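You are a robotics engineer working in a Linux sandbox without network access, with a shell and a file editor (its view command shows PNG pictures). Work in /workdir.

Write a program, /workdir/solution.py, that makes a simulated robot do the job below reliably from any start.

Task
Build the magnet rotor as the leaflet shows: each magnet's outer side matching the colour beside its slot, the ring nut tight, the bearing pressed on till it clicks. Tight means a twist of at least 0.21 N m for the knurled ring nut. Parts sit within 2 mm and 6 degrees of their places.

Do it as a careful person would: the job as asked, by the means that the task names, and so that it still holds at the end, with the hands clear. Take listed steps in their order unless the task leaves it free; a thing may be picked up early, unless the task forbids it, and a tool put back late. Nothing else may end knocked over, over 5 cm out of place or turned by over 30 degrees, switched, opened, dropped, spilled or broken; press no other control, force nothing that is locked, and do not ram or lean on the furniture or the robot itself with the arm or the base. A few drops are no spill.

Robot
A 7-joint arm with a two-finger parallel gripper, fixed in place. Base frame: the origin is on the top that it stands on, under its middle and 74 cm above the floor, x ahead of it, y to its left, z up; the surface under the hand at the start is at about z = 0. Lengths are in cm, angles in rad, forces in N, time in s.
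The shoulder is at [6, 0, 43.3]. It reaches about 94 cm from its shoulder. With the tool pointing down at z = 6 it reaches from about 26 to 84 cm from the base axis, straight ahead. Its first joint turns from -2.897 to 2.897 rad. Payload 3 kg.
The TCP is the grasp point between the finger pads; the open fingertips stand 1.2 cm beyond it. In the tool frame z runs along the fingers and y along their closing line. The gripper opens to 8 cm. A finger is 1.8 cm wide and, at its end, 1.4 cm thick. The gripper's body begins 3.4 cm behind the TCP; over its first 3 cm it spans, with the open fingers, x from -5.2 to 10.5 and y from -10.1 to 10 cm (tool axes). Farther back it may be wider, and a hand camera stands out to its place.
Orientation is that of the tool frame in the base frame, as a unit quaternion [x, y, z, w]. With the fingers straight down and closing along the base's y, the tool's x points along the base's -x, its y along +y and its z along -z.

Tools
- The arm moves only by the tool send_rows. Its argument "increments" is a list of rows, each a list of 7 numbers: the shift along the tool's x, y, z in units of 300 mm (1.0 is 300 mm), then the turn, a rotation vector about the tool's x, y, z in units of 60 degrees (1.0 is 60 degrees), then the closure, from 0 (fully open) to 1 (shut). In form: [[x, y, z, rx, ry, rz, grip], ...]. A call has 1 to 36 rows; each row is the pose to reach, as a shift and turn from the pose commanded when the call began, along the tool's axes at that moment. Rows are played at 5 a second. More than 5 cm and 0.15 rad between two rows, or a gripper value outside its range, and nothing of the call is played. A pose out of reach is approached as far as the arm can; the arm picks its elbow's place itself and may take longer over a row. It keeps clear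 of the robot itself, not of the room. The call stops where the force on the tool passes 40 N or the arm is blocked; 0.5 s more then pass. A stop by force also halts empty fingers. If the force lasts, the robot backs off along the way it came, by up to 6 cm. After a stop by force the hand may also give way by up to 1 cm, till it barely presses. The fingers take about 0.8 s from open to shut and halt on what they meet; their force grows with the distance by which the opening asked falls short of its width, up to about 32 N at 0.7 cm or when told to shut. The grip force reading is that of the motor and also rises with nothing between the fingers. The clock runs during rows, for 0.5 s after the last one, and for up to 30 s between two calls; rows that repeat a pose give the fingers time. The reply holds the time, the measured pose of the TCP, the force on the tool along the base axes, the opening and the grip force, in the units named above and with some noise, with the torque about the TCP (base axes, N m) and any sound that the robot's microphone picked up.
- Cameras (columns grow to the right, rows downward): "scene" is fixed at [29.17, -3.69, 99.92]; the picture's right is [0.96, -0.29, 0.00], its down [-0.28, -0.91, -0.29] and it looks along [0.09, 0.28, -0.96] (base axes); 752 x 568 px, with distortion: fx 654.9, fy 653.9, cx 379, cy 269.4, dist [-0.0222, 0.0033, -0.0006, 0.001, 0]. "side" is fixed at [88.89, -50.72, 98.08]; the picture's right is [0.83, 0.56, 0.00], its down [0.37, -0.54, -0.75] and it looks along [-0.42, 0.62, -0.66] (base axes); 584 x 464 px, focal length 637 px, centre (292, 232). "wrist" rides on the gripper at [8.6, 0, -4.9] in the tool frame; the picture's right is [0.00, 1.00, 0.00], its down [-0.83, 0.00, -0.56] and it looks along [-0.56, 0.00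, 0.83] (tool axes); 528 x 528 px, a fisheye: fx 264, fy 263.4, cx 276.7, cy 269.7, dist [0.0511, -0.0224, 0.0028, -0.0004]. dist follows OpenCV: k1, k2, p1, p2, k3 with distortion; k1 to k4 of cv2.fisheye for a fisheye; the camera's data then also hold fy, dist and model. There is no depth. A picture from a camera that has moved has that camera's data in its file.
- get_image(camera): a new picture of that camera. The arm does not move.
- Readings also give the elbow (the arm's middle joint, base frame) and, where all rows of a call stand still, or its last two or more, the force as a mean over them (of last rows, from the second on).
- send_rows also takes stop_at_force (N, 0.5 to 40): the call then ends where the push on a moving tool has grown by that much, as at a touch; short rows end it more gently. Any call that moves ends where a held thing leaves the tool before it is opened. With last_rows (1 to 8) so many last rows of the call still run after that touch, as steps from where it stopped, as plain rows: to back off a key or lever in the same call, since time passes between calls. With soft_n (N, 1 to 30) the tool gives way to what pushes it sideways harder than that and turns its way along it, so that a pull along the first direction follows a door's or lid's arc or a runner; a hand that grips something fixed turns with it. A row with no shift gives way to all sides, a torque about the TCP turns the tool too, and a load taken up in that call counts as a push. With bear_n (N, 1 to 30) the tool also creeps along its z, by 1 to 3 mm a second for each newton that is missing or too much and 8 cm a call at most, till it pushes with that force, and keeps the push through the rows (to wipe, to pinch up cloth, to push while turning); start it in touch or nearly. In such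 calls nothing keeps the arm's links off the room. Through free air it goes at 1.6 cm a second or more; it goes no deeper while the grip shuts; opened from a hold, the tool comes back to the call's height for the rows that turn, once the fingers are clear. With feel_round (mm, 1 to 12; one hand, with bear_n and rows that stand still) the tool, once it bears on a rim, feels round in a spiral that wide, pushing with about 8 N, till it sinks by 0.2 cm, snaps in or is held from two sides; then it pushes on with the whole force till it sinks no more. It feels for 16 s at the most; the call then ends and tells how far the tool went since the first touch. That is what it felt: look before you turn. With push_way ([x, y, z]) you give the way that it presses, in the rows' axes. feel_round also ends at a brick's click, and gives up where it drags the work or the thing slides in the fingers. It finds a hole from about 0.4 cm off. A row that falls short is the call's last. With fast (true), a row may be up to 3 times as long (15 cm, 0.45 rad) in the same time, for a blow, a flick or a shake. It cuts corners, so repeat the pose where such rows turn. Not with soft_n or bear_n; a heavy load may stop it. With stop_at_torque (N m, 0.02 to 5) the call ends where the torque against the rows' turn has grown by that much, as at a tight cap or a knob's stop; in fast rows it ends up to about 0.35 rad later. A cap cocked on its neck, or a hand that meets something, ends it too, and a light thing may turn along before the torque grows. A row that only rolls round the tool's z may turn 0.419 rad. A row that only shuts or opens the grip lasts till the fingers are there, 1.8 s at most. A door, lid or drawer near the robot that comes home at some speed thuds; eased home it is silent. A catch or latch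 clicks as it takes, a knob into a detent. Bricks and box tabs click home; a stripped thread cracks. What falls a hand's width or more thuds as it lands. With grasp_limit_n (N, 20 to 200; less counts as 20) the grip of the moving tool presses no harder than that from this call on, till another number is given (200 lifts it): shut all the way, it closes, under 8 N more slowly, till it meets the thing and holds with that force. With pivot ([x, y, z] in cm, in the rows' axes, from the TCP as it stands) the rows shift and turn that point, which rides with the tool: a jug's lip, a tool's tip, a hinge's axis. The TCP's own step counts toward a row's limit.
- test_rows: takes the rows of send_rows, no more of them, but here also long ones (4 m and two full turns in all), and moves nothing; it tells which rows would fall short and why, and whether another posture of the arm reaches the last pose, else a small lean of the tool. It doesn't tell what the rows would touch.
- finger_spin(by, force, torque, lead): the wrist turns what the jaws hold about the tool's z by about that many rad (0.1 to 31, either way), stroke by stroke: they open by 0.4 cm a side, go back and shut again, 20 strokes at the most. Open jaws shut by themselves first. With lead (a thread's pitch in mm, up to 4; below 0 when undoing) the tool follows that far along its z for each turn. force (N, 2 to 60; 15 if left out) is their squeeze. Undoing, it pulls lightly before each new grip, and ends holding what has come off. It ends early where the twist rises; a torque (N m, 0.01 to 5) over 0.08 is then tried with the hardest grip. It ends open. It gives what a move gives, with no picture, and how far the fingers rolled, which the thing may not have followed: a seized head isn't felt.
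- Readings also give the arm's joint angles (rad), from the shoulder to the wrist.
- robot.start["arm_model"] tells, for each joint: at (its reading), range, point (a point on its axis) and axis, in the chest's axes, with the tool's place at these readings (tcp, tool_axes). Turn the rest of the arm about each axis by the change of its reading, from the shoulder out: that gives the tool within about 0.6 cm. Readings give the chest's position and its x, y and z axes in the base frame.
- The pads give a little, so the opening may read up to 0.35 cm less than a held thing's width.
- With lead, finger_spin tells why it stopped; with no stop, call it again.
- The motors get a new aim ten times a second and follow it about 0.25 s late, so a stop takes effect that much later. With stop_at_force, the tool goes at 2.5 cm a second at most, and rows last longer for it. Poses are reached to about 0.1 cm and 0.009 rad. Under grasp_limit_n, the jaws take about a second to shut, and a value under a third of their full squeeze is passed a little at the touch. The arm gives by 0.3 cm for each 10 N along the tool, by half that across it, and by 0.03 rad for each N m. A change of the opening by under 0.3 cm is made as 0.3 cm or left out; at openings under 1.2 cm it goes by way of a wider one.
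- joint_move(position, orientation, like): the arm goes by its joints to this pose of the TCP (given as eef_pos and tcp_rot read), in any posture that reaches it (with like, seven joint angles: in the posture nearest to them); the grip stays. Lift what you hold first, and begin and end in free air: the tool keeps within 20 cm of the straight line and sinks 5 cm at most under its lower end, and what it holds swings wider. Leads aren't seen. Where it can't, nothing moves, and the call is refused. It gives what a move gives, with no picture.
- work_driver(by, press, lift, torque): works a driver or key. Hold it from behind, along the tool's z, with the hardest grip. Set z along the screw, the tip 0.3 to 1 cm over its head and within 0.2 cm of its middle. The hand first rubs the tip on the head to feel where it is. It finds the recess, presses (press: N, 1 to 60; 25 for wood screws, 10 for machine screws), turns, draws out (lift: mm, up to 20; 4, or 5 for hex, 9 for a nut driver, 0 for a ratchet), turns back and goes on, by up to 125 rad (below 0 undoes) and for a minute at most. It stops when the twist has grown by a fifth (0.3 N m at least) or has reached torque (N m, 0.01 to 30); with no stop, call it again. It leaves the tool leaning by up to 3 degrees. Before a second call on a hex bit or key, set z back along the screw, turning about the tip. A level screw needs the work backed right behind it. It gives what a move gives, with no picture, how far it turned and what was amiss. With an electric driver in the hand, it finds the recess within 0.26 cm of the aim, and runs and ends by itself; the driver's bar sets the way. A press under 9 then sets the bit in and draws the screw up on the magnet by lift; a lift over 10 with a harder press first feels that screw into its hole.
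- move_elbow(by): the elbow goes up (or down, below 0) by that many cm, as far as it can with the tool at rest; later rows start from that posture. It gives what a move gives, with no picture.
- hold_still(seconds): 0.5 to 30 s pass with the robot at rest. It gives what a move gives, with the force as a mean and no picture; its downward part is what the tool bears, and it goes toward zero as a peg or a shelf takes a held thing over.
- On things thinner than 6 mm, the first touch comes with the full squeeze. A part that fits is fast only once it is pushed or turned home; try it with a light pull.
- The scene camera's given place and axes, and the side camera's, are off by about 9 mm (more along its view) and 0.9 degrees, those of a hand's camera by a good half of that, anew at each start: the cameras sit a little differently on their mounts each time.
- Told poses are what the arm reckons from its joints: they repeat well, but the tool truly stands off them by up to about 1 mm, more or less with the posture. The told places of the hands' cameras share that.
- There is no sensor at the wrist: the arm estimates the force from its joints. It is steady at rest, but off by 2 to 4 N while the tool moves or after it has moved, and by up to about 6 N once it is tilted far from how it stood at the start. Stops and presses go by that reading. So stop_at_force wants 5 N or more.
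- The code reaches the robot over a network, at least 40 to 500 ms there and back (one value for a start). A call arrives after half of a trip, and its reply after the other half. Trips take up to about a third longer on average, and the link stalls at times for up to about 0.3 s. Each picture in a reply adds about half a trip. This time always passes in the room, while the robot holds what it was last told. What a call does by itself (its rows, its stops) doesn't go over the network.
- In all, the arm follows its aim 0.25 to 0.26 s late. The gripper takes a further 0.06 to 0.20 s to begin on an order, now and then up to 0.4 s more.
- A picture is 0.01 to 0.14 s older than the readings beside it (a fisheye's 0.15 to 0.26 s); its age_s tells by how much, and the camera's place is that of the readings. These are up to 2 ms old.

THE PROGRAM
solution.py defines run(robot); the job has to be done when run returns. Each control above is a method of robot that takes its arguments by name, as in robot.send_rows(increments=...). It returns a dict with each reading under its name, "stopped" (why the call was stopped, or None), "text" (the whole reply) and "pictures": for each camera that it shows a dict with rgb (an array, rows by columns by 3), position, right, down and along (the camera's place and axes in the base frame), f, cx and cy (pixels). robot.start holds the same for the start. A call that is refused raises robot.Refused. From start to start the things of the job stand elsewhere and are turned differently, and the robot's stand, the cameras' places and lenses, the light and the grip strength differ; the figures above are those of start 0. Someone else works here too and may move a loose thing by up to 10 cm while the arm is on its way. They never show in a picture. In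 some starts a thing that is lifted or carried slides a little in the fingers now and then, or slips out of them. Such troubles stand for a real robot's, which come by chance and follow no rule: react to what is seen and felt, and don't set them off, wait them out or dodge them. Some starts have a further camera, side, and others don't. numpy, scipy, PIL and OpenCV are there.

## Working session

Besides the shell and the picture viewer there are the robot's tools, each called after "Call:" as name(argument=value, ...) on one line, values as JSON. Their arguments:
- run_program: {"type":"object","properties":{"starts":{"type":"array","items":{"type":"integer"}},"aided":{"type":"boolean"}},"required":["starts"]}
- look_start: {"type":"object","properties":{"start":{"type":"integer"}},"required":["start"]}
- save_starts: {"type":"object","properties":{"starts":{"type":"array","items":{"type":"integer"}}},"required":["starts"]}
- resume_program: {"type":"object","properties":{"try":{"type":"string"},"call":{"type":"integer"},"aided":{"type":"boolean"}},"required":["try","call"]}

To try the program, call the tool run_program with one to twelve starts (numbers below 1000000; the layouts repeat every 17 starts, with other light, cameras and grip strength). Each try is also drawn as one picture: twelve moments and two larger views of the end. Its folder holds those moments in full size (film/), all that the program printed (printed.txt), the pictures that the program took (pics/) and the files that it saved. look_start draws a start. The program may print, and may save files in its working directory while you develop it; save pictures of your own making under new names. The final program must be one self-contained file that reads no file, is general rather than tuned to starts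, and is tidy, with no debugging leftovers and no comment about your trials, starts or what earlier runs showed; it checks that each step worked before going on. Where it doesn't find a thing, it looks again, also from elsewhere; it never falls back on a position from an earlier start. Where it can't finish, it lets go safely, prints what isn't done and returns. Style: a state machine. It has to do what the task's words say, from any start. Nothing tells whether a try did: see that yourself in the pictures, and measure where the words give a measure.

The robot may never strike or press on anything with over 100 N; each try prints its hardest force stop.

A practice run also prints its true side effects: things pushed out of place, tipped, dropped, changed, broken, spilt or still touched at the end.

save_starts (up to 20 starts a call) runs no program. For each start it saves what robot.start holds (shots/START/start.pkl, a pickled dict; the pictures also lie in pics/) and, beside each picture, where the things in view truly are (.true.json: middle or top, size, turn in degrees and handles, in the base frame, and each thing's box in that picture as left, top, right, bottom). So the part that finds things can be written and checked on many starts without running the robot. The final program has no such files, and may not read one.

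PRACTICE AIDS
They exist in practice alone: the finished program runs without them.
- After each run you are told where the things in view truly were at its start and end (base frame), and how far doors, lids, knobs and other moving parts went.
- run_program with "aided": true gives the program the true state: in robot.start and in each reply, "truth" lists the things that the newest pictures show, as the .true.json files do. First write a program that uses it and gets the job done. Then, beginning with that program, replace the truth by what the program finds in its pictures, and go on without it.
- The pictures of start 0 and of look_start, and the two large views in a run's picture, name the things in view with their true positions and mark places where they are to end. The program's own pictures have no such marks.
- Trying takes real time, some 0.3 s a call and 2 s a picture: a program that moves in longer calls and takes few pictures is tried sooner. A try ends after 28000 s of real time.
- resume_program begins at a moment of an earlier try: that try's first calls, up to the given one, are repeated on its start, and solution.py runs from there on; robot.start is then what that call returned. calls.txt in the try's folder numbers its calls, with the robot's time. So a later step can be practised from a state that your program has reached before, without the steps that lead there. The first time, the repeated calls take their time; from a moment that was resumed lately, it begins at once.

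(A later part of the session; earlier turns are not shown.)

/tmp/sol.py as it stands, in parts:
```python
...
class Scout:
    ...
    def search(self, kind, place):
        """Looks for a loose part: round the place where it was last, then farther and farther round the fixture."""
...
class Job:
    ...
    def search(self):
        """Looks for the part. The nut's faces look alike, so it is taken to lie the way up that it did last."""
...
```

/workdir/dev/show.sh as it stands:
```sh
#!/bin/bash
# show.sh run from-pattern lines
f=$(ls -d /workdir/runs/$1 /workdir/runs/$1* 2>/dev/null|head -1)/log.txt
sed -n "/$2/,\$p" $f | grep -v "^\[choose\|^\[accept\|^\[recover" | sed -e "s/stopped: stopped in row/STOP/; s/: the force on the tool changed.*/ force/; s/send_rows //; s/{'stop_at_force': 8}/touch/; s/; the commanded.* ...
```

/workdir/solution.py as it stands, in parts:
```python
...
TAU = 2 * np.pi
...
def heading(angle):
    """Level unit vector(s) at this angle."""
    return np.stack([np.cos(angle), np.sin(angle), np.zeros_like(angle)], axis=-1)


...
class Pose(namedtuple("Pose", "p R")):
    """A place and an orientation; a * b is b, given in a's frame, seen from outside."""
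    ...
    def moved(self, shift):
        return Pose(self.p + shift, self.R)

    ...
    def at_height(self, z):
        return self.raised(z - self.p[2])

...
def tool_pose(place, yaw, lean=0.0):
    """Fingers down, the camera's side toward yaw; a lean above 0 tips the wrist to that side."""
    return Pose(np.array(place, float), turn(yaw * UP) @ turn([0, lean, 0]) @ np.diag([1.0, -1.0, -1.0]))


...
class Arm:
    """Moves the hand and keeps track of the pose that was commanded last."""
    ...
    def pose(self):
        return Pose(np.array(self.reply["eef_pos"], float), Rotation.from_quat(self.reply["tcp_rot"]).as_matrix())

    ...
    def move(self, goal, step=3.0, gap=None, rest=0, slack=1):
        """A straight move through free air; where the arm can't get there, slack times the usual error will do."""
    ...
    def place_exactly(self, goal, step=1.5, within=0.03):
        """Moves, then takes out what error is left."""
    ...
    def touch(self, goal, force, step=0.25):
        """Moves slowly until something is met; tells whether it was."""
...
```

```bash
cd /workdir && grep -n "TROUBLE" runs/034_start12[02]/log.txt; dev/show.sh 034_start122 '^\[approach\] .*bearing' 110
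```

```text
runs/034_start120/log.txt:63:  TROUBLE the shaft does not go on
runs/034_start120/log.txt:92:  TROUBLE the shaft does not go on
runs/034_start120/log.txt:257:  TROUBLE the magnet does not show on the rotor
runs/034_start120/log.txt:361:  TROUBLE the magnet is not where it was
runs/034_start122/log.txt:39:  TROUBLE the arm was stopped: stopped in row 2: the held thing left the tool; the commanded pose is now the measured one
runs/034_start122/log.txt:175:  TROUBLE the magnet does not show on the rotor
runs/034_start122/log.txt:226:  TROUBLE the magnet does not show on the rotor
runs/034_start122/log.txt:477:  TROUBLE the arm was stopped: the held thing left the tool; the commanded pose is now the measured one
runs/034_start122/log.txt:650:  TROUBLE the bearing does not go on
runs/034_start122/log.txt:661:  TROUBLE the bearing is not in the fingers as it was taken
runs/034_start122/log.txt:672:  TROUBLE the bearing is not in the fingers as it was taken
[approach] bearing 10 t1488 call 897 p [56.02 24.2 17.51] yaw -178 lean -0.01 gap 4.19
s170 refit bearing n1 q 0.80 like 0.99 moved [ 0.13 -0.02 0. ] turned 0.00 at [71.74 28.65 0. ] err [-0.06 -0.05 0. ] 
s171 refit bearing n2 q 0.77 like 0.99 moved [-0.01 0. 0. ] turned 0.00 at [71.73 28.65 0. ] err [-0.07 -0.05 0. ] 
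[grasp] bearing 10 t1494 call 902 p [71.6 28.63 5.31] yaw -150 lean 0.00 gap 3.87
 #904 t1498 touch p [71.7, 28.66, 1.34] F [0.3, -0.5, 0.7] gap 3.87
[carry] bearing 10 t1503 call 907 p [71.74 28.64 3.34] yaw -150 lean 0.00 gap 2.5
s172 INHAND bearing true [-0.05 -0. 1.07] tilt 0 model [-0.01 0. 0.98] gap 2.5
 refit bearing n1 q 0.63 like 0.99 moved [-0.01 0.02 0.05] turned 0.00 at [49.95 24.1 15.74] err [-0.05 0. 0.14] 
 refit bearing n1 q 0.63 like 0.99 moved [-0.02 0.02 0.05] turned 0.01 at [49.94 24.09 15.74] err [-0.06 -0. 0.14] dyaw 0 tilt 0/1 
s173 INHAND bearing true [-0.1 -0.05 1.05] tilt 0 model [-0.01 0.02 0.93] gap 2.46
 refit bearing n1 q 0.65 like 0.99 moved [-0. 0.01 -0.06] turned 0.00 at [49.98 24.13 13.65] err [-0.12 0.03 0.05] 
 refit bearing n1 q 0.66 like 0.99 moved [-0. 0.01 -0.06] turned 0.00 at [49.98 24.13 13.65] err [-0.12 0.03 0.05] 
 base shaft n1 top [50.04 24.1 12.06] moved [ 0.05 0.03 -0. ] at [50. 24.01 1.2 ] err [ 0.02 0.05 -0.07] 
[mount] bearing 10 t1508 call 912 p [49.99 24.09 15.05] yaw -150 lean -0.00 gap 2.46
 #914 t1512 touch p [50.07, 24.12, 13.65] F [-0.4, -0.5, 1.0] gap 2.46 STOP 5 force
 #915 t1513 touch p [50.08, 24.11, 13.48] F [-0.1, -0.2, 1.2] gap 2.46 STOP 4 force
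 #916 t1530 {'bear_n': 10, 'feel_round': 3} p [50.07, 23.92, 13.23] F [0.5, 1.0, 6.8] gap 2.46
 #924 t1538 touch p [50.24, 24.16, 13.39] F [0.1, -0.5, 0.8] gap 2.46 STOP 6 force
 #925 t1540 touch p [50.19, 24.15, 13.29] F [0.7, -1.0, 1.3] gap 2.46 STOP 4 force
 #926 t1557 {'bear_n': 10, 'feel_round': 3} p [50.47, 24.04, 13.19] F [-0.1, 1.0, 7.8] gap 2.5
 #934 t1565 touch p [49.96, 24.01, 13.83] F [0.7, -0.8, 1.6] gap 2.5 STOP 3 force
 #935 t1566 touch p [49.98, 24.03, 13.8] F [-0.2, 0.2, 0.9] gap 2.5 STOP 3 force
 #936 t1569 {'bear_n': 10, 'feel_round': 3} p [50.07, 24.06, 13.17] F [1.0, 0.1, 1.7] gap 2.5 STOP 6: it sank and bears again, or is held from two sides
 #940 t1574 touch p [50.13, 24.04, 13.26] F [-0.3, 1.4, 1.3] gap 2.5 STOP 6 force
 #941 t1575 touch p [50.17, 24.0, 13.18] F [-0.4, 1.1, 0.5] gap 2.5 STOP 3 force
 #942 t1592 {'bear_n': 10, 'feel_round': 3} p [50.2, 23.77, 13.18] F [0.0, 3.1, 7.6] gap 2.5
 #950 t1601 touch p [49.96, 24.13, 13.3] F [1.7, -0.7, 0.9] gap 2.5 STOP 6 force
 #951 t1602 touch p [49.99, 24.19, 13.23] F [1.1, -0.4, 1.0] gap 2.5 STOP 3 force
 #952 t1619 {'bear_n': 10, 'feel_round': 3} p [50.08, 24.43, 13.17] F [-0.5, -1.9, 11.2] gap 2.5
 #960 t1627 touch p [50.33, 24.2, 13.32] F [0.3, 0.6, 2.5] gap 2.5 STOP 6 force
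 #961 t1629 touch p [50.37, 24.24, 13.32] F [0.3, 0.8, 1.4] gap 2.5 STOP 3 force
 #962 t1646 {'bear_n': 10, 'feel_round': 3} p [50.15, 24.06, 13.08] F [1.9, 1.0, 9.4] gap 2.5
 #963 t1662 {'bear_n': 6, 'feel_round': 2} p [50.06, 24.19, 12.99] F [0.7, -0.9, 4.6] gap 2.5
 TROUBLE the bearing does not go on
[carry] bearing 10 t1664 call 965 p [50.07 24.17 17. ] yaw -151 lean 0.01 gap 2.5
s174 INHAND bearing true [0.05 0.07 0.74] tilt 34 model [-0.01 0.03 1. ] gap 2.5
 refit bearing n1 q 0.34 like 0.00 moved [-0.02 0.03 0.02] turned 0.00 at [50.05 24.12 15.67] err [ 0.05 0.02 -0.23] dyaw 0 tilt 34/0 REJECTED
 refit bearing n1 q 0.38 like 0.00 moved [-0.05 0.01 0.07] turned 0.04 at [50. 24.1 15.72] err [ 0.02 0.01 -0.18] dyaw 0 tilt 34/2 REJECTED
s175 INHAND bearing true [0. 0.06 0.68] tilt 34 model [-0.01 0.03 1. ] gap 2.5
 refit bearing n1 q 0.33 like 0.00 moved [-0.03 0.06 0.02] turned 0.00 at [49.99 24.14 13.71] err [-0.01 0.04 -0.29] dyaw -0 tilt 34/0 REJECTED
 refit bearing n1 q 0.35 like 0.00 moved [-0.05 -0.01 0.1 ] turned 0.04 at [49.96 24.07 13.79] err [-0.02 -0.02 -0.21] dyaw 0 tilt 34/2 REJECTED
 TROUBLE the bearing is not in the fingers as it was taken
[carry] bearing 10 t1669 call 970 p [50.02 24.04 17.02] yaw -150 lean 0.00 gap 2.5
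s176 INHAND bearing true [0. 0.06 0.74] tilt 34 model [-0.01 0.03 1. ] gap 2.5
 refit bearing n1 q 0.35 like 0.00 moved [ 0.01 -0.01 -0.01] turned 0.00 at [50.03 24.07 15.64] err [ 0.03 -0.03 -0.26] dyaw -0 tilt 34/0 REJECTED
 refit bearing n1 q 0.37 like 0.00 moved [-0.03 -0.02 0.04] turned 0.04 at [49.98 24.06 15.68] err [-0.01 -0.04 -0.22] dyaw -0 tilt 34/2 REJECTED
s177 INHAND bearing true [-0.02 0.06 0.72] tilt 34 model [-0.01 0.03 1. ] gap 2.5
 refit bearing n1 q 0.36 like 0.00 moved [ 0.01 -0.01 0.02] turned 0.00 at [50.01 24.06 13.74] err [ 0.01 -0.04 -0.26] dyaw -0 tilt 34/0 REJECTED
 refit bearing n1 q 0.37 like 0.00 moved [-0.03 -0.02 0.09] turned 0.04 at [49.96 24.04 13.81] err [-0.03 -0.05 -0.19] dyaw -0 tilt 34/2 REJECTED
 TROUBLE the bearing is not in the fingers as it was taken
[set_down] bearing 10 t1673 call 975 p [50.07 24.08 17.04] yaw -150 lean 0.00 gap 2.5
s178 INHAND bearing true [0.05 0.03 0.81] tilt 32 model [-0.01 0.03 1. ] gap 2.5
 refit bearing n1 q 0.34 like 0.00 moved [-0. 0.08 -0.11] turned 0.00 at [52.56 6.89 15.5 ] err [ 0.06 0.09 -0.3 ] dyaw -0 tilt 32/0 REJECTED
 refit bearing n1 q 0.36 like 0.00 moved [-0.11 0.09 -0.08] turned 0.11 at [52.41 6.9 15.54] err [-0.05 0.1 -0.26] dyaw 0 tilt 32/6 REJECTED
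s179 INHAND bearing true [0.08 0.03 0.76] tilt 32 model [-0.01 0.03 1. ] gap 2.5
 refit bearing n1 q 0.30 like 0.00 moved [ 0. 0.01 -0.08] turned 0.00 at [52.59 6.81 3.88] err [ 0.09 0.01 -0.32] dyaw 0 tilt 32/0 REJECTED
 refit bearing n1 q 0.37 like 0.00 moved [-0.1 -0.03 -0.07] turned 0.10 at [52.46 6.77 3.89] err [-0.01 -0.03 -0.31] dyaw -0 tilt 32/5 REJECTED
 #981 t1681 touch p [52.65, 6.75, 1.79] F [0.8, -0.5, 0.2] gap 2.5 STOP 9 force
[search] bearing 10 t1686 call 984 p [52.57 6.74 16.94] yaw 180 lean 0.01 gap 3.39
s180s181s182 sightings bearing n3 [0.68] at [52.38 6.74 0.04] err [-0.02 -0.06 0.04] 
 stray n3 half 20 [52.26 6.99 1.6 ] [62.26 21.59 0.4 ] true ([52.4, 6.8, 0.4], 0)
s183s184s185s186 sightings bearing n4 [0.71] at [52.33 6.75 -0.04] err [-0.07 -0.05 -0.04] 
 stray n4 half 3 [52.18 6.94 0.4 ] true ([52.4, 6.8, 0.4], 0)
[approach] bearing 10 t1721 call 1009 p [52.39 6.7 12.04] yaw 68 lean 0.00 gap 7.94
s187 refit bearing n1 q 0.79 like 0.99 moved [-0.05 -0.04 0. ] turned 0.00 at [52.28 6.71 0. ] err [-0.12 -0.09 0. ] 
s188 refit bearing n2 q 0.72 like 0.95 moved [0.01 0.03 0. ] turned 0.00 at [52.29 6.74 0. ] err [-0.11 -0.06 0. ] 
[grasp] bearing 10 t1730 call 1016 p [52.29 6.75 5.36] yaw -165 lean -0.00 gap 4.03
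 #1018 t1734 touch p [52.3, 6.74, 1.33] F [-0.3, 0.1, 0.5] gap 4.03
[carry] bearing 10 t1739 call 1021 p [52.27 6.71 3.36] yaw -165 lean -0.00 gap 2.5
s189 INHAND bearing true [-0.05 0.04 0.98] tilt 0 model [ 0.03 -0. 0.95] gap 2.5
 refit bearing n1 q 0.61 like 0.99 moved [ 0. -0. 0.1] turned 0.00 at [50.07 24.01 15.73] err [-0.03 -0.09 0.13] 
 refit bearing n1 q 0.61 like 0.99 moved [-0. -0. 0.09] turned 0.01 at [50.07 24.01 15.72] err [-0.03 -0.09 0.12] 
s190 INHAND bearing true [-0.06 0.07 0.93] tilt 0 model [ 0.03 -0. 0.85] gap 2.5
 refit bearing n1 q 0.64 like 0.99 moved [-0.03 0.03 0.01] turned 0.00 at [50.05 24.12 13.78] err [-0.05 -0.08 0.08] 
 refit bearing n1 q 0.62 like 0.99 moved [-0.03 0.02 0.01] turned 0.00 at [50.06 24.11 13.78] err [-0.04 -0.09 0.08] 
 base shaft n1 top [50.06 24.08 12.06] moved [ 0.02 -0.02 0. ] at [50. 24.01 1.2 ] err [ 0.03 0.05 -0.07] 
[mount] bearing 10 t1745 call 1026 p [50.1 24.11 15.03] yaw -136 lean 0.00 gap 2.5
 #1031 t1751 touch p [50.07, 24.09, 13.41] F [0.5, 0.2, -0.2] gap 2.5 STOP 5 force
 #1032 t1752 touch p [50.08, 24.03, 13.37] F [0.4, 0.7, 0.2] gap 2.5 STOP 3 force
 #1033 t1762 {'bear_n': 10, 'feel_round': 3} p [50.07, 24.05, 12.07] F [0.2, 1.0, 1.8] gap 2.5 STOP 6: it sank and bears again, or is held from two sides
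[inspect] bearing 10 t1763 call 1034 p [50.08 24.05 12.06] yaw -135 lean 0.01 gap 3.39
s191s192 base shaft n2 top [50.01 24.09 12.06] moved [-0.05 0.02 0. ] at [50. 24.01 1.2 ] err [ 0.01 0.05 -0.07] 
 refit bearing n2 q 0.75 like 0.99 moved [-0.1 -0.02 0.19] turned 0.00 at [49.96 24.06 10.79] err [-0.04 0.06 0.09] 
 height 10.786024355819551 at [50.06 24.08 10.6 ] err [ 0.06 0.08 -0.1 ] 
[press] bearing 10 t1767 call 1039 p [54.32 28.29 17.43] yaw -135 lean 0.01 gap 3.39
 #1044 t1775 touch p [50.05, 24.16, 12.71] F [-0.6, -0.1, 1.4] gap 1.5 STOP 14 force
 #1045 t1777 {'bear_n': 12} p [50.06, 24.12, 12.69] F [-1.1, 0.9, 11.8] gap 1.47
 #1046 t1780 {'bear_n': 18} p [50.07, 24.13, 12.68] F [-2.7, 0.5, 18.2] gap 1.47
 #1047 t1782 {'bear_n': 24} p [50.09, 24.12, 12.59] F [-2.2, -1.4, 24.3] gap 1.5 heard: snap
[finish] bearing 11 t1784 call 1049 p [50.04 24.11 14.08] yaw -120 lean -0.00 gap 1.5
```

```bash
cd /workdir && sed -n '228,300p' runs/034_start120/log.txt | sed -e 's/  */ /g' | cut -c1-170; echo; tail -22 runs/033_start125/calls.txt | tr '\n' ';'
```

```text
[grasp] magnet 5 t442 cpu107 call 233 p [ 20.87 -59.69 7.58] yaw 90 lean 0.00 gap 3.02
 #235 t446 send_rows {'stop_at_force': 8} p [20.98, -59.65, 3.59] F [0.7, -0.7, 1.1] gap 3.02
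[carry] magnet 5 t451 cpu107 call 238 p [ 20.96 -59.62 5.59] yaw 91 lean 0.00 gap 1.51
 shot 45 call 241
 INHAND magnet true [-0.03 -0. 1.74] tilt 0 model [-0. -0. 1.73] gap 1.51
 refit magnet n1 q 0.86 like 0.75 moved [0. 0.01 0.04] turned 0.00 at [ 22.19 -33.89 13.9 ] err [-0.01 0.02 0.05] dyaw 1 tilt 0/0 
 refit magnet n1 q 0.88 like 0.75 moved [-0.02 0.02 0.06] turned 0.02 at [ 22.14 -33.86 13.92] err [-0.04 0.04 0.07] dyaw 1 tilt 0/1 
 shot 46 call 243
 INHAND magnet true [0.05 0.03 1.66] tilt 0 model [-0.01 0.01 1.69] gap 1.51
 base core n1 top [ 23.98 -35. 8.2 ] moved [ 0.01 -0.02 0. ] at [ 23.98 -35. 5.2 ] err [-0.02 -0. 0. ] dyaw 0 tilt 0/0 
[mount] magnet 5 t457 cpu108 call 243 p [ 22.22 -33.95 12.86] yaw 148 lean 0.00 gap 1.51
 #245 t460 send_rows {'stop_at_force': 8} p [22.23, -33.93, 11.26] F [0.3, -0.5, 0.1] gap 1.51 stopped: stopped in row 4: the force on the tool changed by as much as was 
 #246 t461 send_rows {'stop_at_force': 8} p [22.23, -33.92, 11.22] F [0.0, -1.7, 0.3] gap 1.51 stopped: stopped in row 3: the force on the tool changed by as much as was 
 #253 t469 send_rows {'stop_at_force': 8} p [22.32, -33.95, 11.28] F [0.3, -1.0, 0.4] gap 1.51 stopped: stopped in row 5: the force on the tool changed by as much as was 
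 #254 t471 send_rows {'stop_at_force': 8} p [22.35, -34.01, 11.29] F [0.7, -0.5, 0.8] gap 1.51 stopped: stopped in row 2: the force on the tool changed by as much as was 
 #261 t479 send_rows {'stop_at_force': 8} p [22.13, -33.97, 11.37] F [0.4, -0.8, 1.4] gap 1.51 stopped: stopped in row 4: the force on the tool changed by as much as was 
 #262 t480 send_rows {'stop_at_force': 8} p [22.09, -33.92, 11.35] F [1.6, -0.1, -0.7] gap 1.51 stopped: stopped in row 3: the force on the tool changed by as much as was
 #269 t488 send_rows {'stop_at_force': 8} p [22.21, -34.07, 11.31] F [1.4, -0.7, 0.7] gap 1.51 stopped: stopped in row 5: the force on the tool changed by as much as was 
 #270 t489 send_rows {'stop_at_force': 8} p [22.2, -34.07, 11.28] F [0.7, -1.5, 0.5] gap 1.51 stopped: stopped in row 3: the force on the tool changed by as much as was a
 #274 t494 send_rows {'stop_at_force': 8} p [22.26, -33.8, 11.28] F [0.4, -0.6, 0.5] gap 1.51 stopped: stopped in row 4: the force on the tool changed by as much as was a
 #275 t495 send_rows {'stop_at_force': 8} p [22.25, -33.79, 11.25] F [0.8, -1.1, -0.8] gap 1.51 stopped: stopped in row 3: the force on the tool changed by as much as was
 #282 t504 send_rows {'stop_at_force': 8} p [22.45, -34.07, 11.17] F [1.4, -1.6, 2.2] gap 1.51 stopped: stopped in row 6: the force on the tool changed by as much as was 
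 #283 t505 send_rows {'stop_at_force': 8} p [22.41, -34.04, 11.04] F [0.3, -1.7, -0.2] gap 1.51 stopped: stopped in row 3: the force on the tool changed by as much as was
 #290 t514 send_rows {'stop_at_force': 8} p [21.89, -33.74, 9.92] F [-1.4, 0.3, 3.3] gap 1.51 stopped: stopped in row 9: the force on the tool changed by as much as was a
[inspect] magnet 5 t516 cpu108 call 291 p [ 22.03 -33.74 9.91] yaw 148 lean 0.00 gap 2.42
 shot 47 call 293
 shot 48 call 296
 base core n2 top [ 23.99 -35.04 8.2 ] moved [ 0.02 -0.04 0. ] at [ 23.99 -35.04 5.2 ] err [-0.01 -0.04 0. ] dyaw 0 tilt 0/0 
 height None at [ 22.23 -33.93 5.2 ] err [-1.87 -1.03 -0.05] dyaw -120 tilt 0/0
 TROUBLE the magnet does not show on the rotor
[recover] magnet 5 t520 cpu108 call 296 p [ 27.11 -36.91 17.43] yaw 148 lean 0.00 gap 2.42
[choose] magnet 5 t520 cpu108 call 296 p [ 27.11 -36.91 17.43] yaw 148 lean 0.00 gap 2.42
[search] magnet 5 t520 cpu108 call 296 p [ 27.11 -36.91 17.43] yaw 148 lean 0.00 gap 2.42
 shot 49 call 300
 shot 50 call 303
 shot 51 call 305
 stray n3 half 20 [ 21.63 -23.73 0.4 ] true ([24.1, -32.9, 6.7], 0)
 shot 52 call 310
 shot 53 call 314
 shot 54 call 318
 shot 55 call 322
 stray n4 half 3 [ 21.83 -23.73 0.4 ] true ([21.9, -23.4, 0.3], 90)
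 silhouette 0.88
 fallen centre [ 21.83 -23.43 0.23] up [1. 0. 0.] low 0.00 at [ 21.46 -24.84 0.23] err [-0.07 -0.03 -0.07] dyaw 0 tilt 90/90
[choose] magnet 5 t569 cpu114 call 322 p [ 22.49 -25.02 12.02] yaw 3 lean 0.00 gap 7.96
[approach] magnet 5 t569 cpu115 call 322 p [ 22.49 -25.02 12.02] yaw 3 lean 0.00 gap 7.96
 shot 56 call 328
 refit magnet n1 q 0.83 like 0.96 moved [0.03 0.03 0. ] turned 0.02 at [ 20.94 -50.05 0.4 ] err [-0.06 -0.05 -0.05] dyaw 1 tilt 0/0 
 shot 57 call 330
 refit magnet n2 q 0.78 like 0.99 moved [ 0.02 -0.01 0. ] turned 0.01 at [ 20.97 -50.06 0.4 ] err [-0.03 -0.06 -0.05] dyaw 0 tilt 0/0 
[grasp] magnet 5 t585 cpu115 call 330 p [ 20.9 -50.1 7.59] yaw 90 lean -0.00 gap 2.96
 #332 t589 send_rows {'stop_at_force': 8} p [20.95, -50.09, 3.61] F [0.3, -1.9, 0.0] gap 2.96
[carry] magnet 5 t594 cpu115 call 335 p [ 20.97 -50.05 5.63] yaw 90 lean -0.00 gap 1.51
 shot 58 call 340
 INHAND magnet true [0.07 0.02 1.69] tilt 0 model [0.02 0. 1.76] gap 1.51
 refit magnet n1 q 0.76 like 0.75 moved [-0.01 -0.02 0.01] turned 0.00 at [ 22.22 -33.96 13.79] err [ 0.02 -0.06 -0.06] dyaw 0 tilt 0/0 
 refit magnet n1 q 0.87 like 0.76 moved [-0.03 -0. 0.04] turned 0.01 at [ 22.18 -33.94 13.82] err [-0. -0.05 -0.03] dyaw 0 tilt 0/1 
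 shot 59 call 342
 INHAND magnet true [0.09 0.03 1.7 ] tilt 0 model [ 0.05 -0.02 1.72] gap 1.51
 base core n1 top [ 24.01 -35.04 8.2 ] moved [0.02 0. 0. ] at [ 24.01 -35.04 5.2 ] err [ 0.01 -0.04 0. ] dyaw 0 tilt 0/0 
[mount] magnet 5 t602 cpu116 call 342 p [ 22.27 -33.97 12.9 ] yaw 148 lean -0.00 gap 1.51
 #348 t610 send_rows {'stop_at_force': 8} p [22.3, -33.98, 11.28] F [0.9, -0.4, 0.1] gap 1.51 stopped: stopped in row 5: the force on the tool changed by as much as was a
 #349 t611 send_rows {'stop_at_force': 8} p [22.29, -33.99, 11.23] F [1.2, -0.9, -2.4] gap 1.51 stopped: stopped in row 2: the force on the tool changed by as much as was
 #354 t617 send_rows {'stop_at_force': 8} p [22.36, -34.04, 11.3] F [1.1, -1.6, -0.1] gap 1.51 stopped: stopped in row 5: the force on the tool changed by as much as was 
 #355 t620 send_rows {'stop_at_force': 8} p [22.38, -34.02, 9.78] F [-1.1, 0.2, 0.9] gap 1.51
[inspect] magnet 5 t621 cpu116 call 356 p [ 22.43 -34.05 9.77] yaw 148 lean 0.01 gap 2.42
 shot 60 call 358
 shot 61 call 361
 base core n2 top [ 24. -35.02 8.2 ] moved [-0.02 0.01 0. ] at [ 24. -35.02 5.2 ] err [-0. -0.02 0. ] dyaw 0 tilt 0/0 
 height 5.2 at [ 22.27 -33.95 5.2 ] err [-0.03 -0.05 -0.05] dyaw 0 tilt 0/0
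[accept] magnet 5 t625 cpu116 call 361 p [ 27.54 -37.24 17.51] yaw 148 lean 0.01 gap 2.42
[choose] magnet 6 t625 cpu116 call 361 p [ 27.54 -37.24 17.51] yaw 148 lean 0.01 gap 2.42
[approach] magnet 6 t625 cpu116 call 361 p [ 27.54 -37.24 17.51] yaw 148 lean 0.01 gap 2.42

612 1138.6 s get_image;613 1140.2 s send_rows;614 1142.0 s send_rows;615 1143.7 s send_rows;616 1152.5 s send_rows;617 1154.0 s send_rows;618 1155.3 s send_rows;619 1155.8 s get_image;620 1156.8 s send_rows;621 1158.1 s send_rows;622 1158.6 s get_image;623 1160.7 s joint_move;624 1162.0 s send_rows;625 1162.9 s send_rows;626 1164.0 s send_rows;627 1167.5 s send_rows;628 1169.8 s send_rows;629 1172.1 s send_rows;630 1173.4 s send_rows;631 1174.5 s send_rows;632 1175.4 s send_rows;633 1176.6 s send_rows;
```

```bash
cd /workdir && sed -n '152,176p;203,228p' runs/034_start122/log.txt | sed -e 's/  */ /g' | cut -c1-170
```

```text
 refit magnet n1 q 0.80 like 0.44 moved [-0.04 0.01 0.15] turned 0.02 at [47.92 24.08 13.96] err [-0.06 -0.03 0.11] dyaw 1 tilt 0/1 
 shot 39 call 175
 INHAND magnet true [0.06 0.02 1.82] tilt 0 model [0.01 0.01 1.7 ] gap 1.5
 base core n1 top [50.06 23.98 8.2 ] moved [ 0.04 -0.02 0. ] at [50.06 23.98 5.2 ] err [ 0.06 -0.02 0. ] dyaw -0 tilt 0/0 
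[mount] magnet 3 t309 cpu89 call 175 p [47.96 24.07 12.92] yaw 179 lean -0.00 gap 1.5
 #177 t312 send_rows {'stop_at_force': 8} p [48.04, 24.02, 11.33] F [1.0, -0.1, 0.7] gap 1.5 stopped: stopped in row 5: the force on the tool changed by as much as was as
 #178 t313 send_rows {'stop_at_force': 8} p [48.06, 24.02, 11.29] F [0.3, -0.6, 2.0] gap 1.5 stopped: stopped in row 2: the force on the tool changed by as much as was as
 #185 t320 send_rows {'stop_at_force': 8} p [48.12, 23.97, 11.32] F [0.0, 0.1, 2.0] gap 1.5 stopped: stopped in row 4: the force on the tool changed by as much as was ask
 #186 t321 send_rows {'stop_at_force': 8} p [48.13, 23.99, 11.34] F [-0.1, 0.3, 1.0] gap 1.5 stopped: stopped in row 3: the force on the tool changed by as much as was as
 #190 t326 send_rows {'stop_at_force': 8} p [47.96, 24.03, 11.35] F [0.3, 0.7, 2.2] gap 1.5 stopped: stopped in row 5: the force on the tool changed by as much as was ask
 #191 t327 send_rows {'stop_at_force': 8} p [47.9, 23.99, 11.34] F [-0.2, 0.4, 2.9] gap 1.5 stopped: stopped in row 3: the force on the tool changed by as much as was ask
 #194 t331 send_rows {'stop_at_force': 8} p [48.04, 23.91, 11.32] F [0.2, 0.9, 1.9] gap 1.5 stopped: stopped in row 5: the force on the tool changed by as much as was ask
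 #195 t332 send_rows {'stop_at_force': 8} p [48.07, 23.94, 11.31] F [0.2, 0.1, 2.2] gap 1.5 stopped: stopped in row 3: the force on the tool changed by as much as was ask
 #202 t340 send_rows {'stop_at_force': 8} p [48.08, 24.07, 11.26] F [-0.2, 0.0, 0.9] gap 1.5 stopped: stopped in row 6: the force on the tool changed by as much as was as
 #203 t341 send_rows {'stop_at_force': 8} p [48.02, 24.06, 11.18] F [-1.6, 1.3, 2.2] gap 1.5 stopped: stopped in row 3: the force on the tool changed by as much as was as
 #207 t345 send_rows {'stop_at_force': 8} p [48.23, 23.99, 11.09] F [-1.4, -1.0, -0.1] gap 1.5 stopped: stopped in row 6: the force on the tool changed by as much as was 
 #208 t347 send_rows {'stop_at_force': 8} p [48.31, 24.01, 10.92] F [-1.0, 0.1, 0.0] gap 1.5 stopped: stopped in row 4: the force on the tool changed by as much as was as
 #214 t354 send_rows {'stop_at_force': 8} p [47.67, 24.04, 9.89] F [-4.4, 0.2, 6.1] gap 1.5
[inspect] magnet 3 t356 cpu89 call 215 p [47.66 24.04 9.88] yaw 180 lean -0.00 gap 2.4
 shot 40 call 218
 shot 41 call 221
 base core n2 top [50.03 24. 8.2 ] moved [-0.02 0.02 0. ] at [50.03 24. 5.2 ] err [ 0.03 -0. 0. ] dyaw -0 tilt 0/0 
 height None at [48.01 24. 5.2 ] err [-4.09 -0. -0.05] dyaw -0 tilt 0/0
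 TROUBLE the magnet does not show on the rotor
[recover] magnet 3 t361 cpu89 call 221 p [53.68 24.01 17.5 ] yaw 180 lean -0.01 gap 2.4
 shot 52 call 269
 INHAND magnet true [0.04 0. 1.73] tilt 1 model [0.03 0.01 1.65] gap 1.5
 base core n1 top [50.05 23.99 8.2 ] moved [ 0.02 -0. 0. ] at [50.05 23.99 5.2 ] err [ 0.05 -0.01 -0. ] dyaw -0 tilt 0/0 
[mount] magnet 3 t430 cpu96 call 269 p [48.04 23.99 12.93] yaw 180 lean -0.00 gap 1.5
 #271 t433 send_rows {'stop_at_force': 8} p [48.06, 24.05, 11.28] F [0.7, -0.5, 1.2] gap 1.5 stopped: stopped in row 5: the force on the tool changed by as much as was as
 #272 t434 send_rows {'stop_at_force': 8} p [48.05, 24.03, 11.24] F [-0.5, -1.5, 1.1] gap 1.5 stopped: stopped in row 3: the force on the tool changed by as much as was a
 #279 t442 send_rows {'stop_at_force': 8} p [48.14, 24.0, 11.31] F [-0.2, 0.2, 1.1] gap 1.5 stopped: stopped in row 4: the force on the tool changed by as much as was ask
 #280 t443 send_rows {'stop_at_force': 8} p [48.12, 24.0, 11.27] F [-0.2, 0.4, 1.1] gap 1.5 stopped: stopped in row 3: the force on the tool changed by as much as was ask
 #287 t450 send_rows {'stop_at_force': 8} p [47.92, 23.96, 11.31] F [-0.7, -0.1, 1.3] gap 1.5 stopped: stopped in row 5: the force on the tool changed by as much as was a
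 #288 t452 send_rows {'stop_at_force': 8} p [47.9, 23.97, 11.29] F [0.5, 1.2, 0.3] gap 1.5 stopped: stopped in row 3: the force on the tool changed by as much as was aske
 #291 t455 send_rows {'stop_at_force': 8} p [48.05, 23.89, 11.24] F [0.1, -0.4, 1.9] gap 1.5 stopped: stopped in row 5: the force on the tool changed by as much as was as
 #292 t456 send_rows {'stop_at_force': 8} p [48.13, 23.91, 11.22] F [-0.2, -0.5, 2.0] gap 1.5 stopped: stopped in row 3: the force on the tool changed by as much as was a
 #299 t464 send_rows {'stop_at_force': 8} p [48.03, 24.06, 11.19] F [-0.9, -1.4, 1.8] gap 1.5 stopped: stopped in row 4: the force on the tool changed by as much as was a
 #300 t465 send_rows {'stop_at_force': 8} p [48.04, 24.07, 11.17] F [-0.8, -1.2, 1.7] gap 1.5 stopped: stopped in row 3: the force on the tool changed by as much as was a
 #307 t472 send_rows {'stop_at_force': 8} p [48.18, 23.97, 11.15] F [0.2, 1.0, 0.1] gap 1.5 stopped: stopped in row 5: the force on the tool changed by as much as was ask
 #308 t474 send_rows {'stop_at_force': 8} p [48.18, 23.97, 11.07] F [0.4, 0.9, 0.6] gap 1.5 stopped: stopped in row 4: the force on the tool changed by as much as was ask
 #313 t480 send_rows {'stop_at_force': 8} p [47.76, 24.0, 10.16] F [-1.1, 0.8, 2.2] gap 1.5 stopped: stopped in row 9: the force on the tool changed by as much as was ask
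 #314 t483 send_rows {'bear_n': 6, 'feel_round': 2} p [47.3, 23.95, 9.39] F [0.2, 0.1, 2.2] gap 1.5 stopped: stopped in row 6: it sank and bears again, or is held from tw
[inspect] magnet 3 t484 cpu96 call 315 p [47.3 23.95 9.39] yaw 180 lean -0.01 gap 2.4
 shot 53 call 317
 shot 54 call 320
 base core n2 top [50.04 24.05 8.2 ] moved [-0.01 0.05 0. ] at [50.04 24.05 5.2 ] err [ 0.04 0.05 -0. ] dyaw 0 tilt 0/0 
 height None at [48. 24. 5.2] err [-4.1 -0. -0.05] dyaw -0 tilt 0/0
 TROUBLE the magnet does not show on the rotor
[recover] magnet 3 t488 cpu96 call 320 p [53.29 23.93 17.47] yaw 180 lean -0.01 gap 2.4
[choose] magnet 3 t488 cpu96 call 320 p [53.29 23.93 17.47] yaw 180 lean -0.01 gap 2.4
```

```bash
cd /workdir && cat > dev/t32.py <<'E'
import re,glob,collections,numpy as np
C=collections.Counter(); rows=[]
for f in sorted(glob.glob('runs/0[23]*/log.txt')):
    if int(f[5:8])<24: continue
    L=open(f).read().split('\n'); i=0; out=[]
    for i,l in enumerate(L):
        if l.startswith('[mount] magnet'):
            j=i+1; T=[]
            while not L[j].startswith('['):
                m=re.search(r"#(\d+) .*stop_at_force.* p \[(.*?)\] F",L[j])
                if m: T.append((int(m[1]),eval(m[2]),'stopped' in L[j]))
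                j+=1
            hops=sum(1 for a,b in zip(T,T[1:]) if b[0]-a[0]>1)
            k=j+1
            while k<len(L) and not L[k].startswith('['): k+=1
            bad='TROUBLE' in ' '.join(L[i:k])
            s=f"{hops}{'x' if bad else ''}{'.' if len(T)==2 else ''}"; out.append(s); C[s]+=1
    print(f.split('/')[1],' '.join(out),end=' | ')
print(); print(C)
E
python dev/t32.py; grep -n "^MAGNET" -A12 src/b_things.py; grep -n "^CORE" -A12 src/b_things.py; grep -n "def seats" -A32 src/f_bench.py;  grep -n "def descent" -A22 src/f_bench.py
```

```text
024_start107  | 024_start109  | 024_start111  | 025_start107  | 025_start109  | 025_start111  | 028_start101 0 0 0 0 0 0 | 028_start107 0 2 0 0 0 0. | 028_start108 0 0 0 0 0 0 | 028_start109 0 0 1 0 0 0 | 028_start111 5 0 0 0 0 0 | 028_start113 2 0 0 0 0 1 | 028_start114 0 0 0 0 0 0 | 028_start115 0 2 0 0. 0 0 | 028_start116 2 0 1 0 0 0. | 028_start117 0 0 2 0 0 0 | 028_start118 2 0 1 0 0. 1 | 028_start119 0 2 0. 0 0. 0 | 029_start18 0. 0 0 0 0 1 | 029_start22 0 0 0 0 0 0 | 029_start26 0 0 0 0 0 1 | 029_start29 0 2 0 0 0 0 | 029_start33  | 029_start34 0 0 0 0 2 0 | 030_start26  | 030_start33  | 030_start40  | 030_start41  | 030_start42  | 030_start44  | 030_start45  | 030_start46  | 030_start47  | 030_start48  | 030_start49  | 030_start52  | 031_start40  | 031_start52  | 031_start57  | 031_start58  | 031_start69  | 032_start60 2 0 0 0 0 0. | 032_start61 0 2 0 2 0 0 | 032_start62 0 0 0 0 0 0. | 032_start63 0. 0 0. 0 0 0. | 032_start64 0 2 0 1 0 2 | 032_start65 0 0 0 0 0. 0 | 032_start66 0 1 0 0 0 1 | 032_start70 0 2 0 0 0. 0 | 034_start120 0 0 0 6x 1 0 1 | 034_start121 0 0 0 0. 0. 0 | 034_start122 0 6x 6x 1 2 0 0 0 | 034_start125 0. 0 0 0 2 0 | 
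Counter({'0': 126, '2': 17, '0.': 17, '1': 13, '6x': 3, '5': 1})
178:MAGNET = Part(
179-    "magnet", grip=3.2, width=1.6, heights=(8.2, 5.2, 5.2), period=TAU,
180-    fallen=Fallen(RED | BLUE, [Hold(*way, spine(0.4, 2.5, 0.17, 0.5)) for way in enumerate((0.5, 1.6, 3.0))], [0]),
181-    solids=[block(0.46, 1.58, 0.02, 2.9)],
182-    marks=[shifted(rectangle(1.46, 0.81, 0), Pose(1.46 * UP, turn([0, TAU / 4, 0])))],
183-    patches=[(RED, magnet_paint(1)), (BLUE, magnet_paint(-1))])
184-PLATE = Part(
185-    "plate", grip=1.35, width=5.7, heights=(12.2, 8.2, 8.2),
186-    fallen=Fallen(BRASS, wheel_holds(5.7, 0.8), [0, 0.3, 0.6]),
187-    solids=[cylinder(5.66, 0, 0.8)], marks=[circle(0.78, 0.8)],
188-    patches=[(BRASS, ring(1.1, 2.6, 0.8)), (~BRASS, ring(3.2, 3.7, 0.8))])
189-NUT = Part(
190-    "ring nut", grip=1.45, width=2.8, heights=(12.2, 9.6, 9.0), reversible=False,
171:CORE = Part(
172-    "core", grip=3.0, width=5.8, heights=(12.2, 5.2, 5.2), reversible=False, period=TAU / 3,
173-    fallen=Fallen(~TABLE, wheel_holds(5.8, 3.0), [0, 0.25, 0.45, 1.6, 1.75]),
174-    solids=[cylinder(5.8, 0, 3)],
175-    marks=[circle(0.78, 3), repeated(rectangle(0.29, 0.84, 3), [SLOT_RADIUS, 0, 0], 6),
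176-           repeated(rectangle(0.23, 0.67, 3), [2.65, 0, 0], 6)],
177-    patches=[(RED, core_paint(1)), (BLUE, core_paint(-1)), (~BLUE, ring(1, 1.6, 3))])
178-MAGNET = Part(
179-    "magnet", grip=3.2, width=1.6, heights=(8.2, 5.2, 5.2), period=TAU,
180-    fallen=Fallen(RED | BLUE, [Hold(*way, spine(0.4, 2.5, 0.17, 0.5)) for way in enumerate((0.5, 1.6, 3.0))], [0]),
181-    solids=[block(0.46, 1.58, 0.02, 2.9)],
182-    marks=[shifted(rectangle(1.46, 0.81, 0), Pose(1.46 * UP, turn([0, TAU / 4, 0])))],
183-    patches=[(RED, magnet_paint(1)), (BLUE, magnet_paint(-1))])
46:    def seats(self, kind):
47-        """The poses in which a part may end."""
48-        base = self.base_of(kind).pose
49-        if kind is MAGNET:  # the even slots have red beside them, and a magnet's red side is its +x
50-            slot = self.slots[0]
51-            return [upright(base.p, base.yaw + slot * TAU / 6) * upright([SLOT_RADIUS, 0, 0], slot * np.pi)]
52-        place = base.p if kind is SHAFT else base.apply(SHAFT.height * UP)
53-        count = 6 if kind is CORE else 12
54-        return [upright(place, self.fixed[FIXTURE].pose.yaw + k * TAU / count).at_height(kind.seat)
55-                for k in range(count)]
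56-
57-    def seated(self, part):
58-        """The part on that seat for which it has to turn least."""
59-        return part.at(min(self.seats(part.kind), key=lambda seat: abs(wrap(seat.yaw - part.pose.yaw))))
60-
61-    def free_spots(self, kind):
62-        """Places to set a part down: on the table, and for a magnet also between the pockets of the rack."""
63-        obstacles, spots = self.obstacles(), []
64-        scored = [(min(np.linalg.norm(obstacles[:, :2] - spot[:2], axis=1).min(), 12)
65-                   - 0.3 * abs(np.linalg.norm(spot) - 54), spot) for spot in self.bare]
66-        for _, spot in sorted(scored, key=lambda option: -option[0]):
67-            if len(spots) < 3 and all(flat_distance(spot, other) > 10 for other in spots):
68-                spots.append(spot)
69-        ledges = self.fixed[RACK].pose.apply(lattice([-6.4, -3.2, 0, 3.2, 6.4], 0, RACK.height))
70-        return spots + list(ledges) * (kind is MAGNET)
71-
72-
73-class Planner:
74-    """Chooses grips and ways that the arm can reach and that keep the hand clear of everything."""
75-
76-    LEANS = (0.0, 0.2, -0.2, 0.35, -0.35, 0.5, -0.5, -0.65, -0.8)
77-    LEAN_RANGE = (-1.15, 0.75)
78-    HOVER = 4.0
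140:    def descent(self, load, seat, obstacles):
141-        """The tool's poses with a held part over its seat, and as far down as the hand has room."""
142-        kind = load.kind
143-        hover, low = (seat.at_height(z) * load.pose.inverse() for z in (kind.entry + 1.5, kind.rest))
144-        while self.arm.room([low], kind.width + 0.8, obstacles) < 0.2 and low.p[2] < hover.p[2] - 2.7:
145-            low = low.raised(0.15)
146-        turns = np.linspace(0, KEY_SEARCH, 5)[1:] if kind is SHAFT else []
147-        return [hover, low, *(low.turned(angle * UP, seat.p) for angle in turns)]
148-
149-    def place(self, load, seats, *but):
150-        """The route that brings a held part down to one of its seats."""
151-        obstacles = self.bench.obstacles(*but)
152-        ways = [self.descent(load, seat, obstacles) for seat in seats]
153-        return self.cheapest(ways, load.kind.width + 0.8, obstacles, 0.3, load)
154-
155-    def over(self, part, place, gap, yaws):
156-        """The route that brings the upright tool down to a place at a mounted part."""
157-        ways = [[tool_pose(place + height * UP, yaw) for height in (3.0, 0.5)] for yaw in yaws]
158-        return self.cheapest(ways, gap, self.bench.obstacles(part), 0.3)
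159-
160-    @staticmethod
161-    def lift(pose, ground=0.0):
162-        """How much higher the tool has to be to keep the hand off the table, and the fingertips off the ground."""
```

```bash
cd /workdir && cat > /tmp/probe1.py <<'E'

def run(robot):
    arm = Arm(robot); arm.gap_asked = 0.0
    print({k: v for k, v in robot.start.items() if k in ('eef_pos', 'tcp_rot', 'finger_gap', 'ft_force')})
    def show(tag):
        arm.robot.hold_still(seconds=0.5)
        r = robot.get_image(camera='wrist')
        m = min((t for t in r['truth'] if 'magnet' in t['name']), key=lambda t: np.linalg.norm(np.array(t['centre']) - r['eef_pos']), default=None)
        c = [t for t in r['truth'] if 'core' in t['name']]
        print(tag, r['eef_pos'], r['ft_force'], m and (m['centre'], m['yaw'], m.get('tilt')), c and (c[0]['centre'], c[0]['yaw'], c[0].get('tilt')))
    show('start')
    low = tool_pose([48.01, 24.0, 9.8], np.pi); rim = 11.42
    for forward, aside in ((0, 0), (-1, 0), (1, 0), (0, 1), (0, -1), (-2, 0), (2, 0)):
        goal = low.moved(0.11 * (forward * heading(low.yaw) + aside * heading(low.yaw + TAU / 4)))
        arm.place_exactly(goal.at_height(rim + 0.5))
        show(f'over {forward} {aside}')
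        if arm.touch(goal, 8) and arm.pose.p[2] > rim - 0.5:
            show('  t1')
            arm.touch(Pose(arm.pose.at_height(goal.p[2]).p, goal.R), 8)
        show('  t2')
        if arm.pose.p[2] < rim - 0.5: break
        arm.move(arm.aim.at_height(rim + 0.5), step=0.5)
E
grep -n "^17[3-7] " runs/034_start122/full.txt | cut -c1-220; cat src/[a-c]_*.py /tmp/probe1.py > solution.py
```

```text
132:174 send_rows t308.7 [47.96, 24.07, 12.92] [0.007, 1.0, 0.002, 0.0] q [0.522, 0.445, 0.0, 2.417, 0.01, 0.278, 0.525] rows 3 [-0.01 -0.01  4.07] {"joints allow a turn about the tool's z of": [2.269, -4.887]}
133:176 send_rows t310.3 [48.03, 23.97, 11.86] [0.003, 1.0, 0.002, 0.0] q [0.517, 0.476, 0.002, 2.409, 0.007, 0.257, 0.515] rows 2 [-0.04 -0.04  1.08] {"joints allow a turn about the tool's z of": [2.269, -4.887]}
134:177 send_rows t311.9 [48.04, 24.02, 11.33] [0.003, 1.0, 0.002, 0.0] q [0.518, 0.492, 0.002, 2.402, 0.007, 0.246, 0.517] rows 9 [-0.   -0.    2.15] {"joints allow a turn about the tool's z of": [2.269, -4.887], 'stopp
```

Call:
resume_program(try="034_start122", call=175, aided=true)

```text
start 122: the program crashed; ended at 313 s after 2 calls; force stops 0; side effects: pole magnet3 is still touched; picture: runs/035_start122/film.png
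truly, at the start (base frame, cm): rotor shaft middle [20.9, 32.6, 5.5], turned 102.0 degrees; balancing plate middle [33.3, 8.1, 0.4], turned 128.0 degrees; slotted rotor core middle [58.0, 14.7, 1.5], turned -69.0 degrees; rotor magnet middle [65.0, 21.0, 1.9], turned 0.0 degrees; rotor magnet middle [68.2, 21.0, 1.9], turned -180.0 degrees; rotor magnet middle [71.4, 21.0, 1.9], turned -180.0 degrees; rotor magnet middle [74.6, 21.0, 1.9], turned 0.0 degrees; rotor magnet middle [77.8, 21.0, 1.9], turned -180.0 degrees; rotor magnet middle [81.0, 21.0, 1.9], turned 0.0 degrees; knurled ring nut middle [60.7, 38.1, 0.6], turned 93.0 degrees; rotor bearing middle [71.8, 28.7, 0.4], turned 67.0 degrees; leaflet middle [55.2, 56.1, 13.3], turned 5.0 degrees
truly, at the end (base frame, cm): rotor shaft middle [50.0, 24.0, 6.7], turned 180.0 degrees; balancing plate middle [33.3, 8.1, 0.4], turned 128.0 degrees; slotted rotor core middle [50.0, 24.0, 6.7], turned -61.0 degrees; rotor magnet middle [65.0, 21.0, 1.9], turned 0.0 degrees; rotor magnet middle [68.2, 21.0, 1.9], turned -180.0 degrees; rotor magnet middle [47.9, 24.0, 8.0], turned 179.0 degrees; rotor magnet middle [74.6, 21.0, 1.9], turned 0.0 degrees; rotor magnet middle [52.1, 24.0, 6.7], turned 180.0 degrees; rotor magnet middle [81.0, 21.0, 1.9], turned 0.0 degrees; knurled ring nut middle [60.7, 38.1, 0.6], turned 93.0 degrees; rotor bearing middle [71.8, 28.7, 0.4], turned 67.0 degrees; leaflet middle [55.2, 56.1, 13.3], turned 5.0 degrees
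{'eef_pos': [48.01, 24.0, 9.71], 'tcp_rot': [0.001, 1.0, 0.0, 0.0], 'ft_force': [0.7, 0.3, 2.2], 'finger_gap': 1.5}
Traceback (most recent call last):
  File "solution.py", line 776, in run
    show('start')
    ~~~~^^^^^^^^^
  File "solution.py", line 773, in show
    m = min((t for t in r['truth'] if 'magnet' in t['name']), key=lambda t: np.linalg.norm(np.array(t['centre']) - r['eef_pos']), default=None)
  File "solution.py", line 773, in <lambda>
    m = min((t for t in r['truth'] if 'magnet' in t['name']), key=lambda t: np.linalg.norm(np.array(t['centre']) - r['eef_pos']), default=None)
                                                                                                                   ~^^^^^^^^^^^
KeyError: 'eef_pos'
```

```bash
cd /workdir; sed -n '168,178p' runs/034_start122/calls.txt; sed -i "s/- r\['eef_pos'\]/- arm.pose.p/; s/print(tag, r\['eef_pos'\], r\['ft_force'\]/print(tag, arm.reply['eef_pos'], arm.reply['ft_force']/; /hold_still/d" /tmp/probe1.py; cat src/[a-c]_*.py /tmp/probe1.py > solution.py
```

```text
168 305.6 s joint_move
169 306.8 s send_rows
170 307.2 s get_image
171 308.7 s send_rows
172 309.0 s get_image
173 310.3 s send_rows
174 311.9 s send_rows
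175 312.9 s send_rows
176 314.0 s send_rows
177 315.0 s send_rows
178 315.9 s send_rows
```

Call:
resume_program(try="034_start122", call=171, aided=true)

```text
start 122: the program ran to its end; ended at 315 s after 11 calls; force stops 0; side effects: pole magnet3 is still touched; picture: runs/036_start122/film.png
truly, at the start (base frame, cm): rotor shaft middle [20.9, 32.6, 5.5], turned 102.0 degrees; balancing plate middle [33.3, 8.1, 0.4], turned 128.0 degrees; slotted rotor core middle [58.0, 14.7, 1.5], turned -69.0 degrees; rotor magnet middle [65.0, 21.0, 1.9], turned 0.0 degrees; rotor magnet middle [68.2, 21.0, 1.9], turned -180.0 degrees; rotor magnet middle [71.4, 21.0, 1.9], turned -180.0 degrees; rotor magnet middle [74.6, 21.0, 1.9], turned 0.0 degrees; rotor magnet middle [77.8, 21.0, 1.9], turned -180.0 degrees; rotor magnet middle [81.0, 21.0, 1.9], turned 0.0 degrees; knurled ring nut middle [60.7, 38.1, 0.6], turned 93.0 degrees; rotor bearing middle [71.8, 28.7, 0.4], turned 67.0 degrees; leaflet middle [55.2, 56.1, 13.3], turned 5.0 degrees
truly, at the end (base frame, cm): rotor shaft middle [50.0, 24.0, 6.7], turned 180.0 degrees; balancing plate middle [33.3, 8.1, 0.4], turned 128.0 degrees; slotted rotor core middle [50.0, 24.0, 6.7], turned -61.0 degrees; rotor magnet middle [65.0, 21.0, 1.9], turned 0.0 degrees; rotor magnet middle [68.2, 21.0, 1.9], turned -180.0 degrees; rotor magnet middle [47.9, 24.0, 8.1], turned 179.0 degrees; rotor magnet middle [74.6, 21.0, 1.9], turned 0.0 degrees; rotor magnet middle [52.1, 24.0, 6.7], turned 179.0 degrees; rotor magnet middle [81.0, 21.0, 1.9], turned 0.0 degrees; knurled ring nut middle [60.7, 38.1, 0.6], turned 93.0 degrees; rotor bearing middle [71.8, 28.7, 0.4], turned 67.0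 degrees; leaflet middle [55.2, 56.1, 13.3], turned 5.0 degrees
{'eef_pos': [47.95, 24.01, 12.91], 'tcp_rot': [0.005, 1.0, 0.0, 0.0], 'ft_force': [-1.0, 1.2, 0.8], 'finger_gap': 1.5}
start [47.95, 24.01, 12.91] [-1.0, 1.2, 0.8] ([47.9, 24.1, 11.2], 179.0, 0) ([50.0, 24.0, 6.7], -60.0, 0)
over 0 0 [48.05, 23.97, 11.94] [1.3, 0.4, 1.8] ([48.0, 24.0, 10.2], 180.0, 1) ([50.0, 24.0, 6.7], -60.0, 0)
  t1 [48.06, 24.0, 11.28] [0.1, 0.2, 1.6] ([48.0, 24.1, 9.6], 180.0, 2) ([50.0, 24.0, 6.7], -60.0, 0)
  t2 [48.0, 24.01, 9.81] [0.0, 1.4, 1.2] ([47.9, 24.0, 8.1], 179.0, 2) ([50.0, 24.0, 6.7], -61.0, 0)
```

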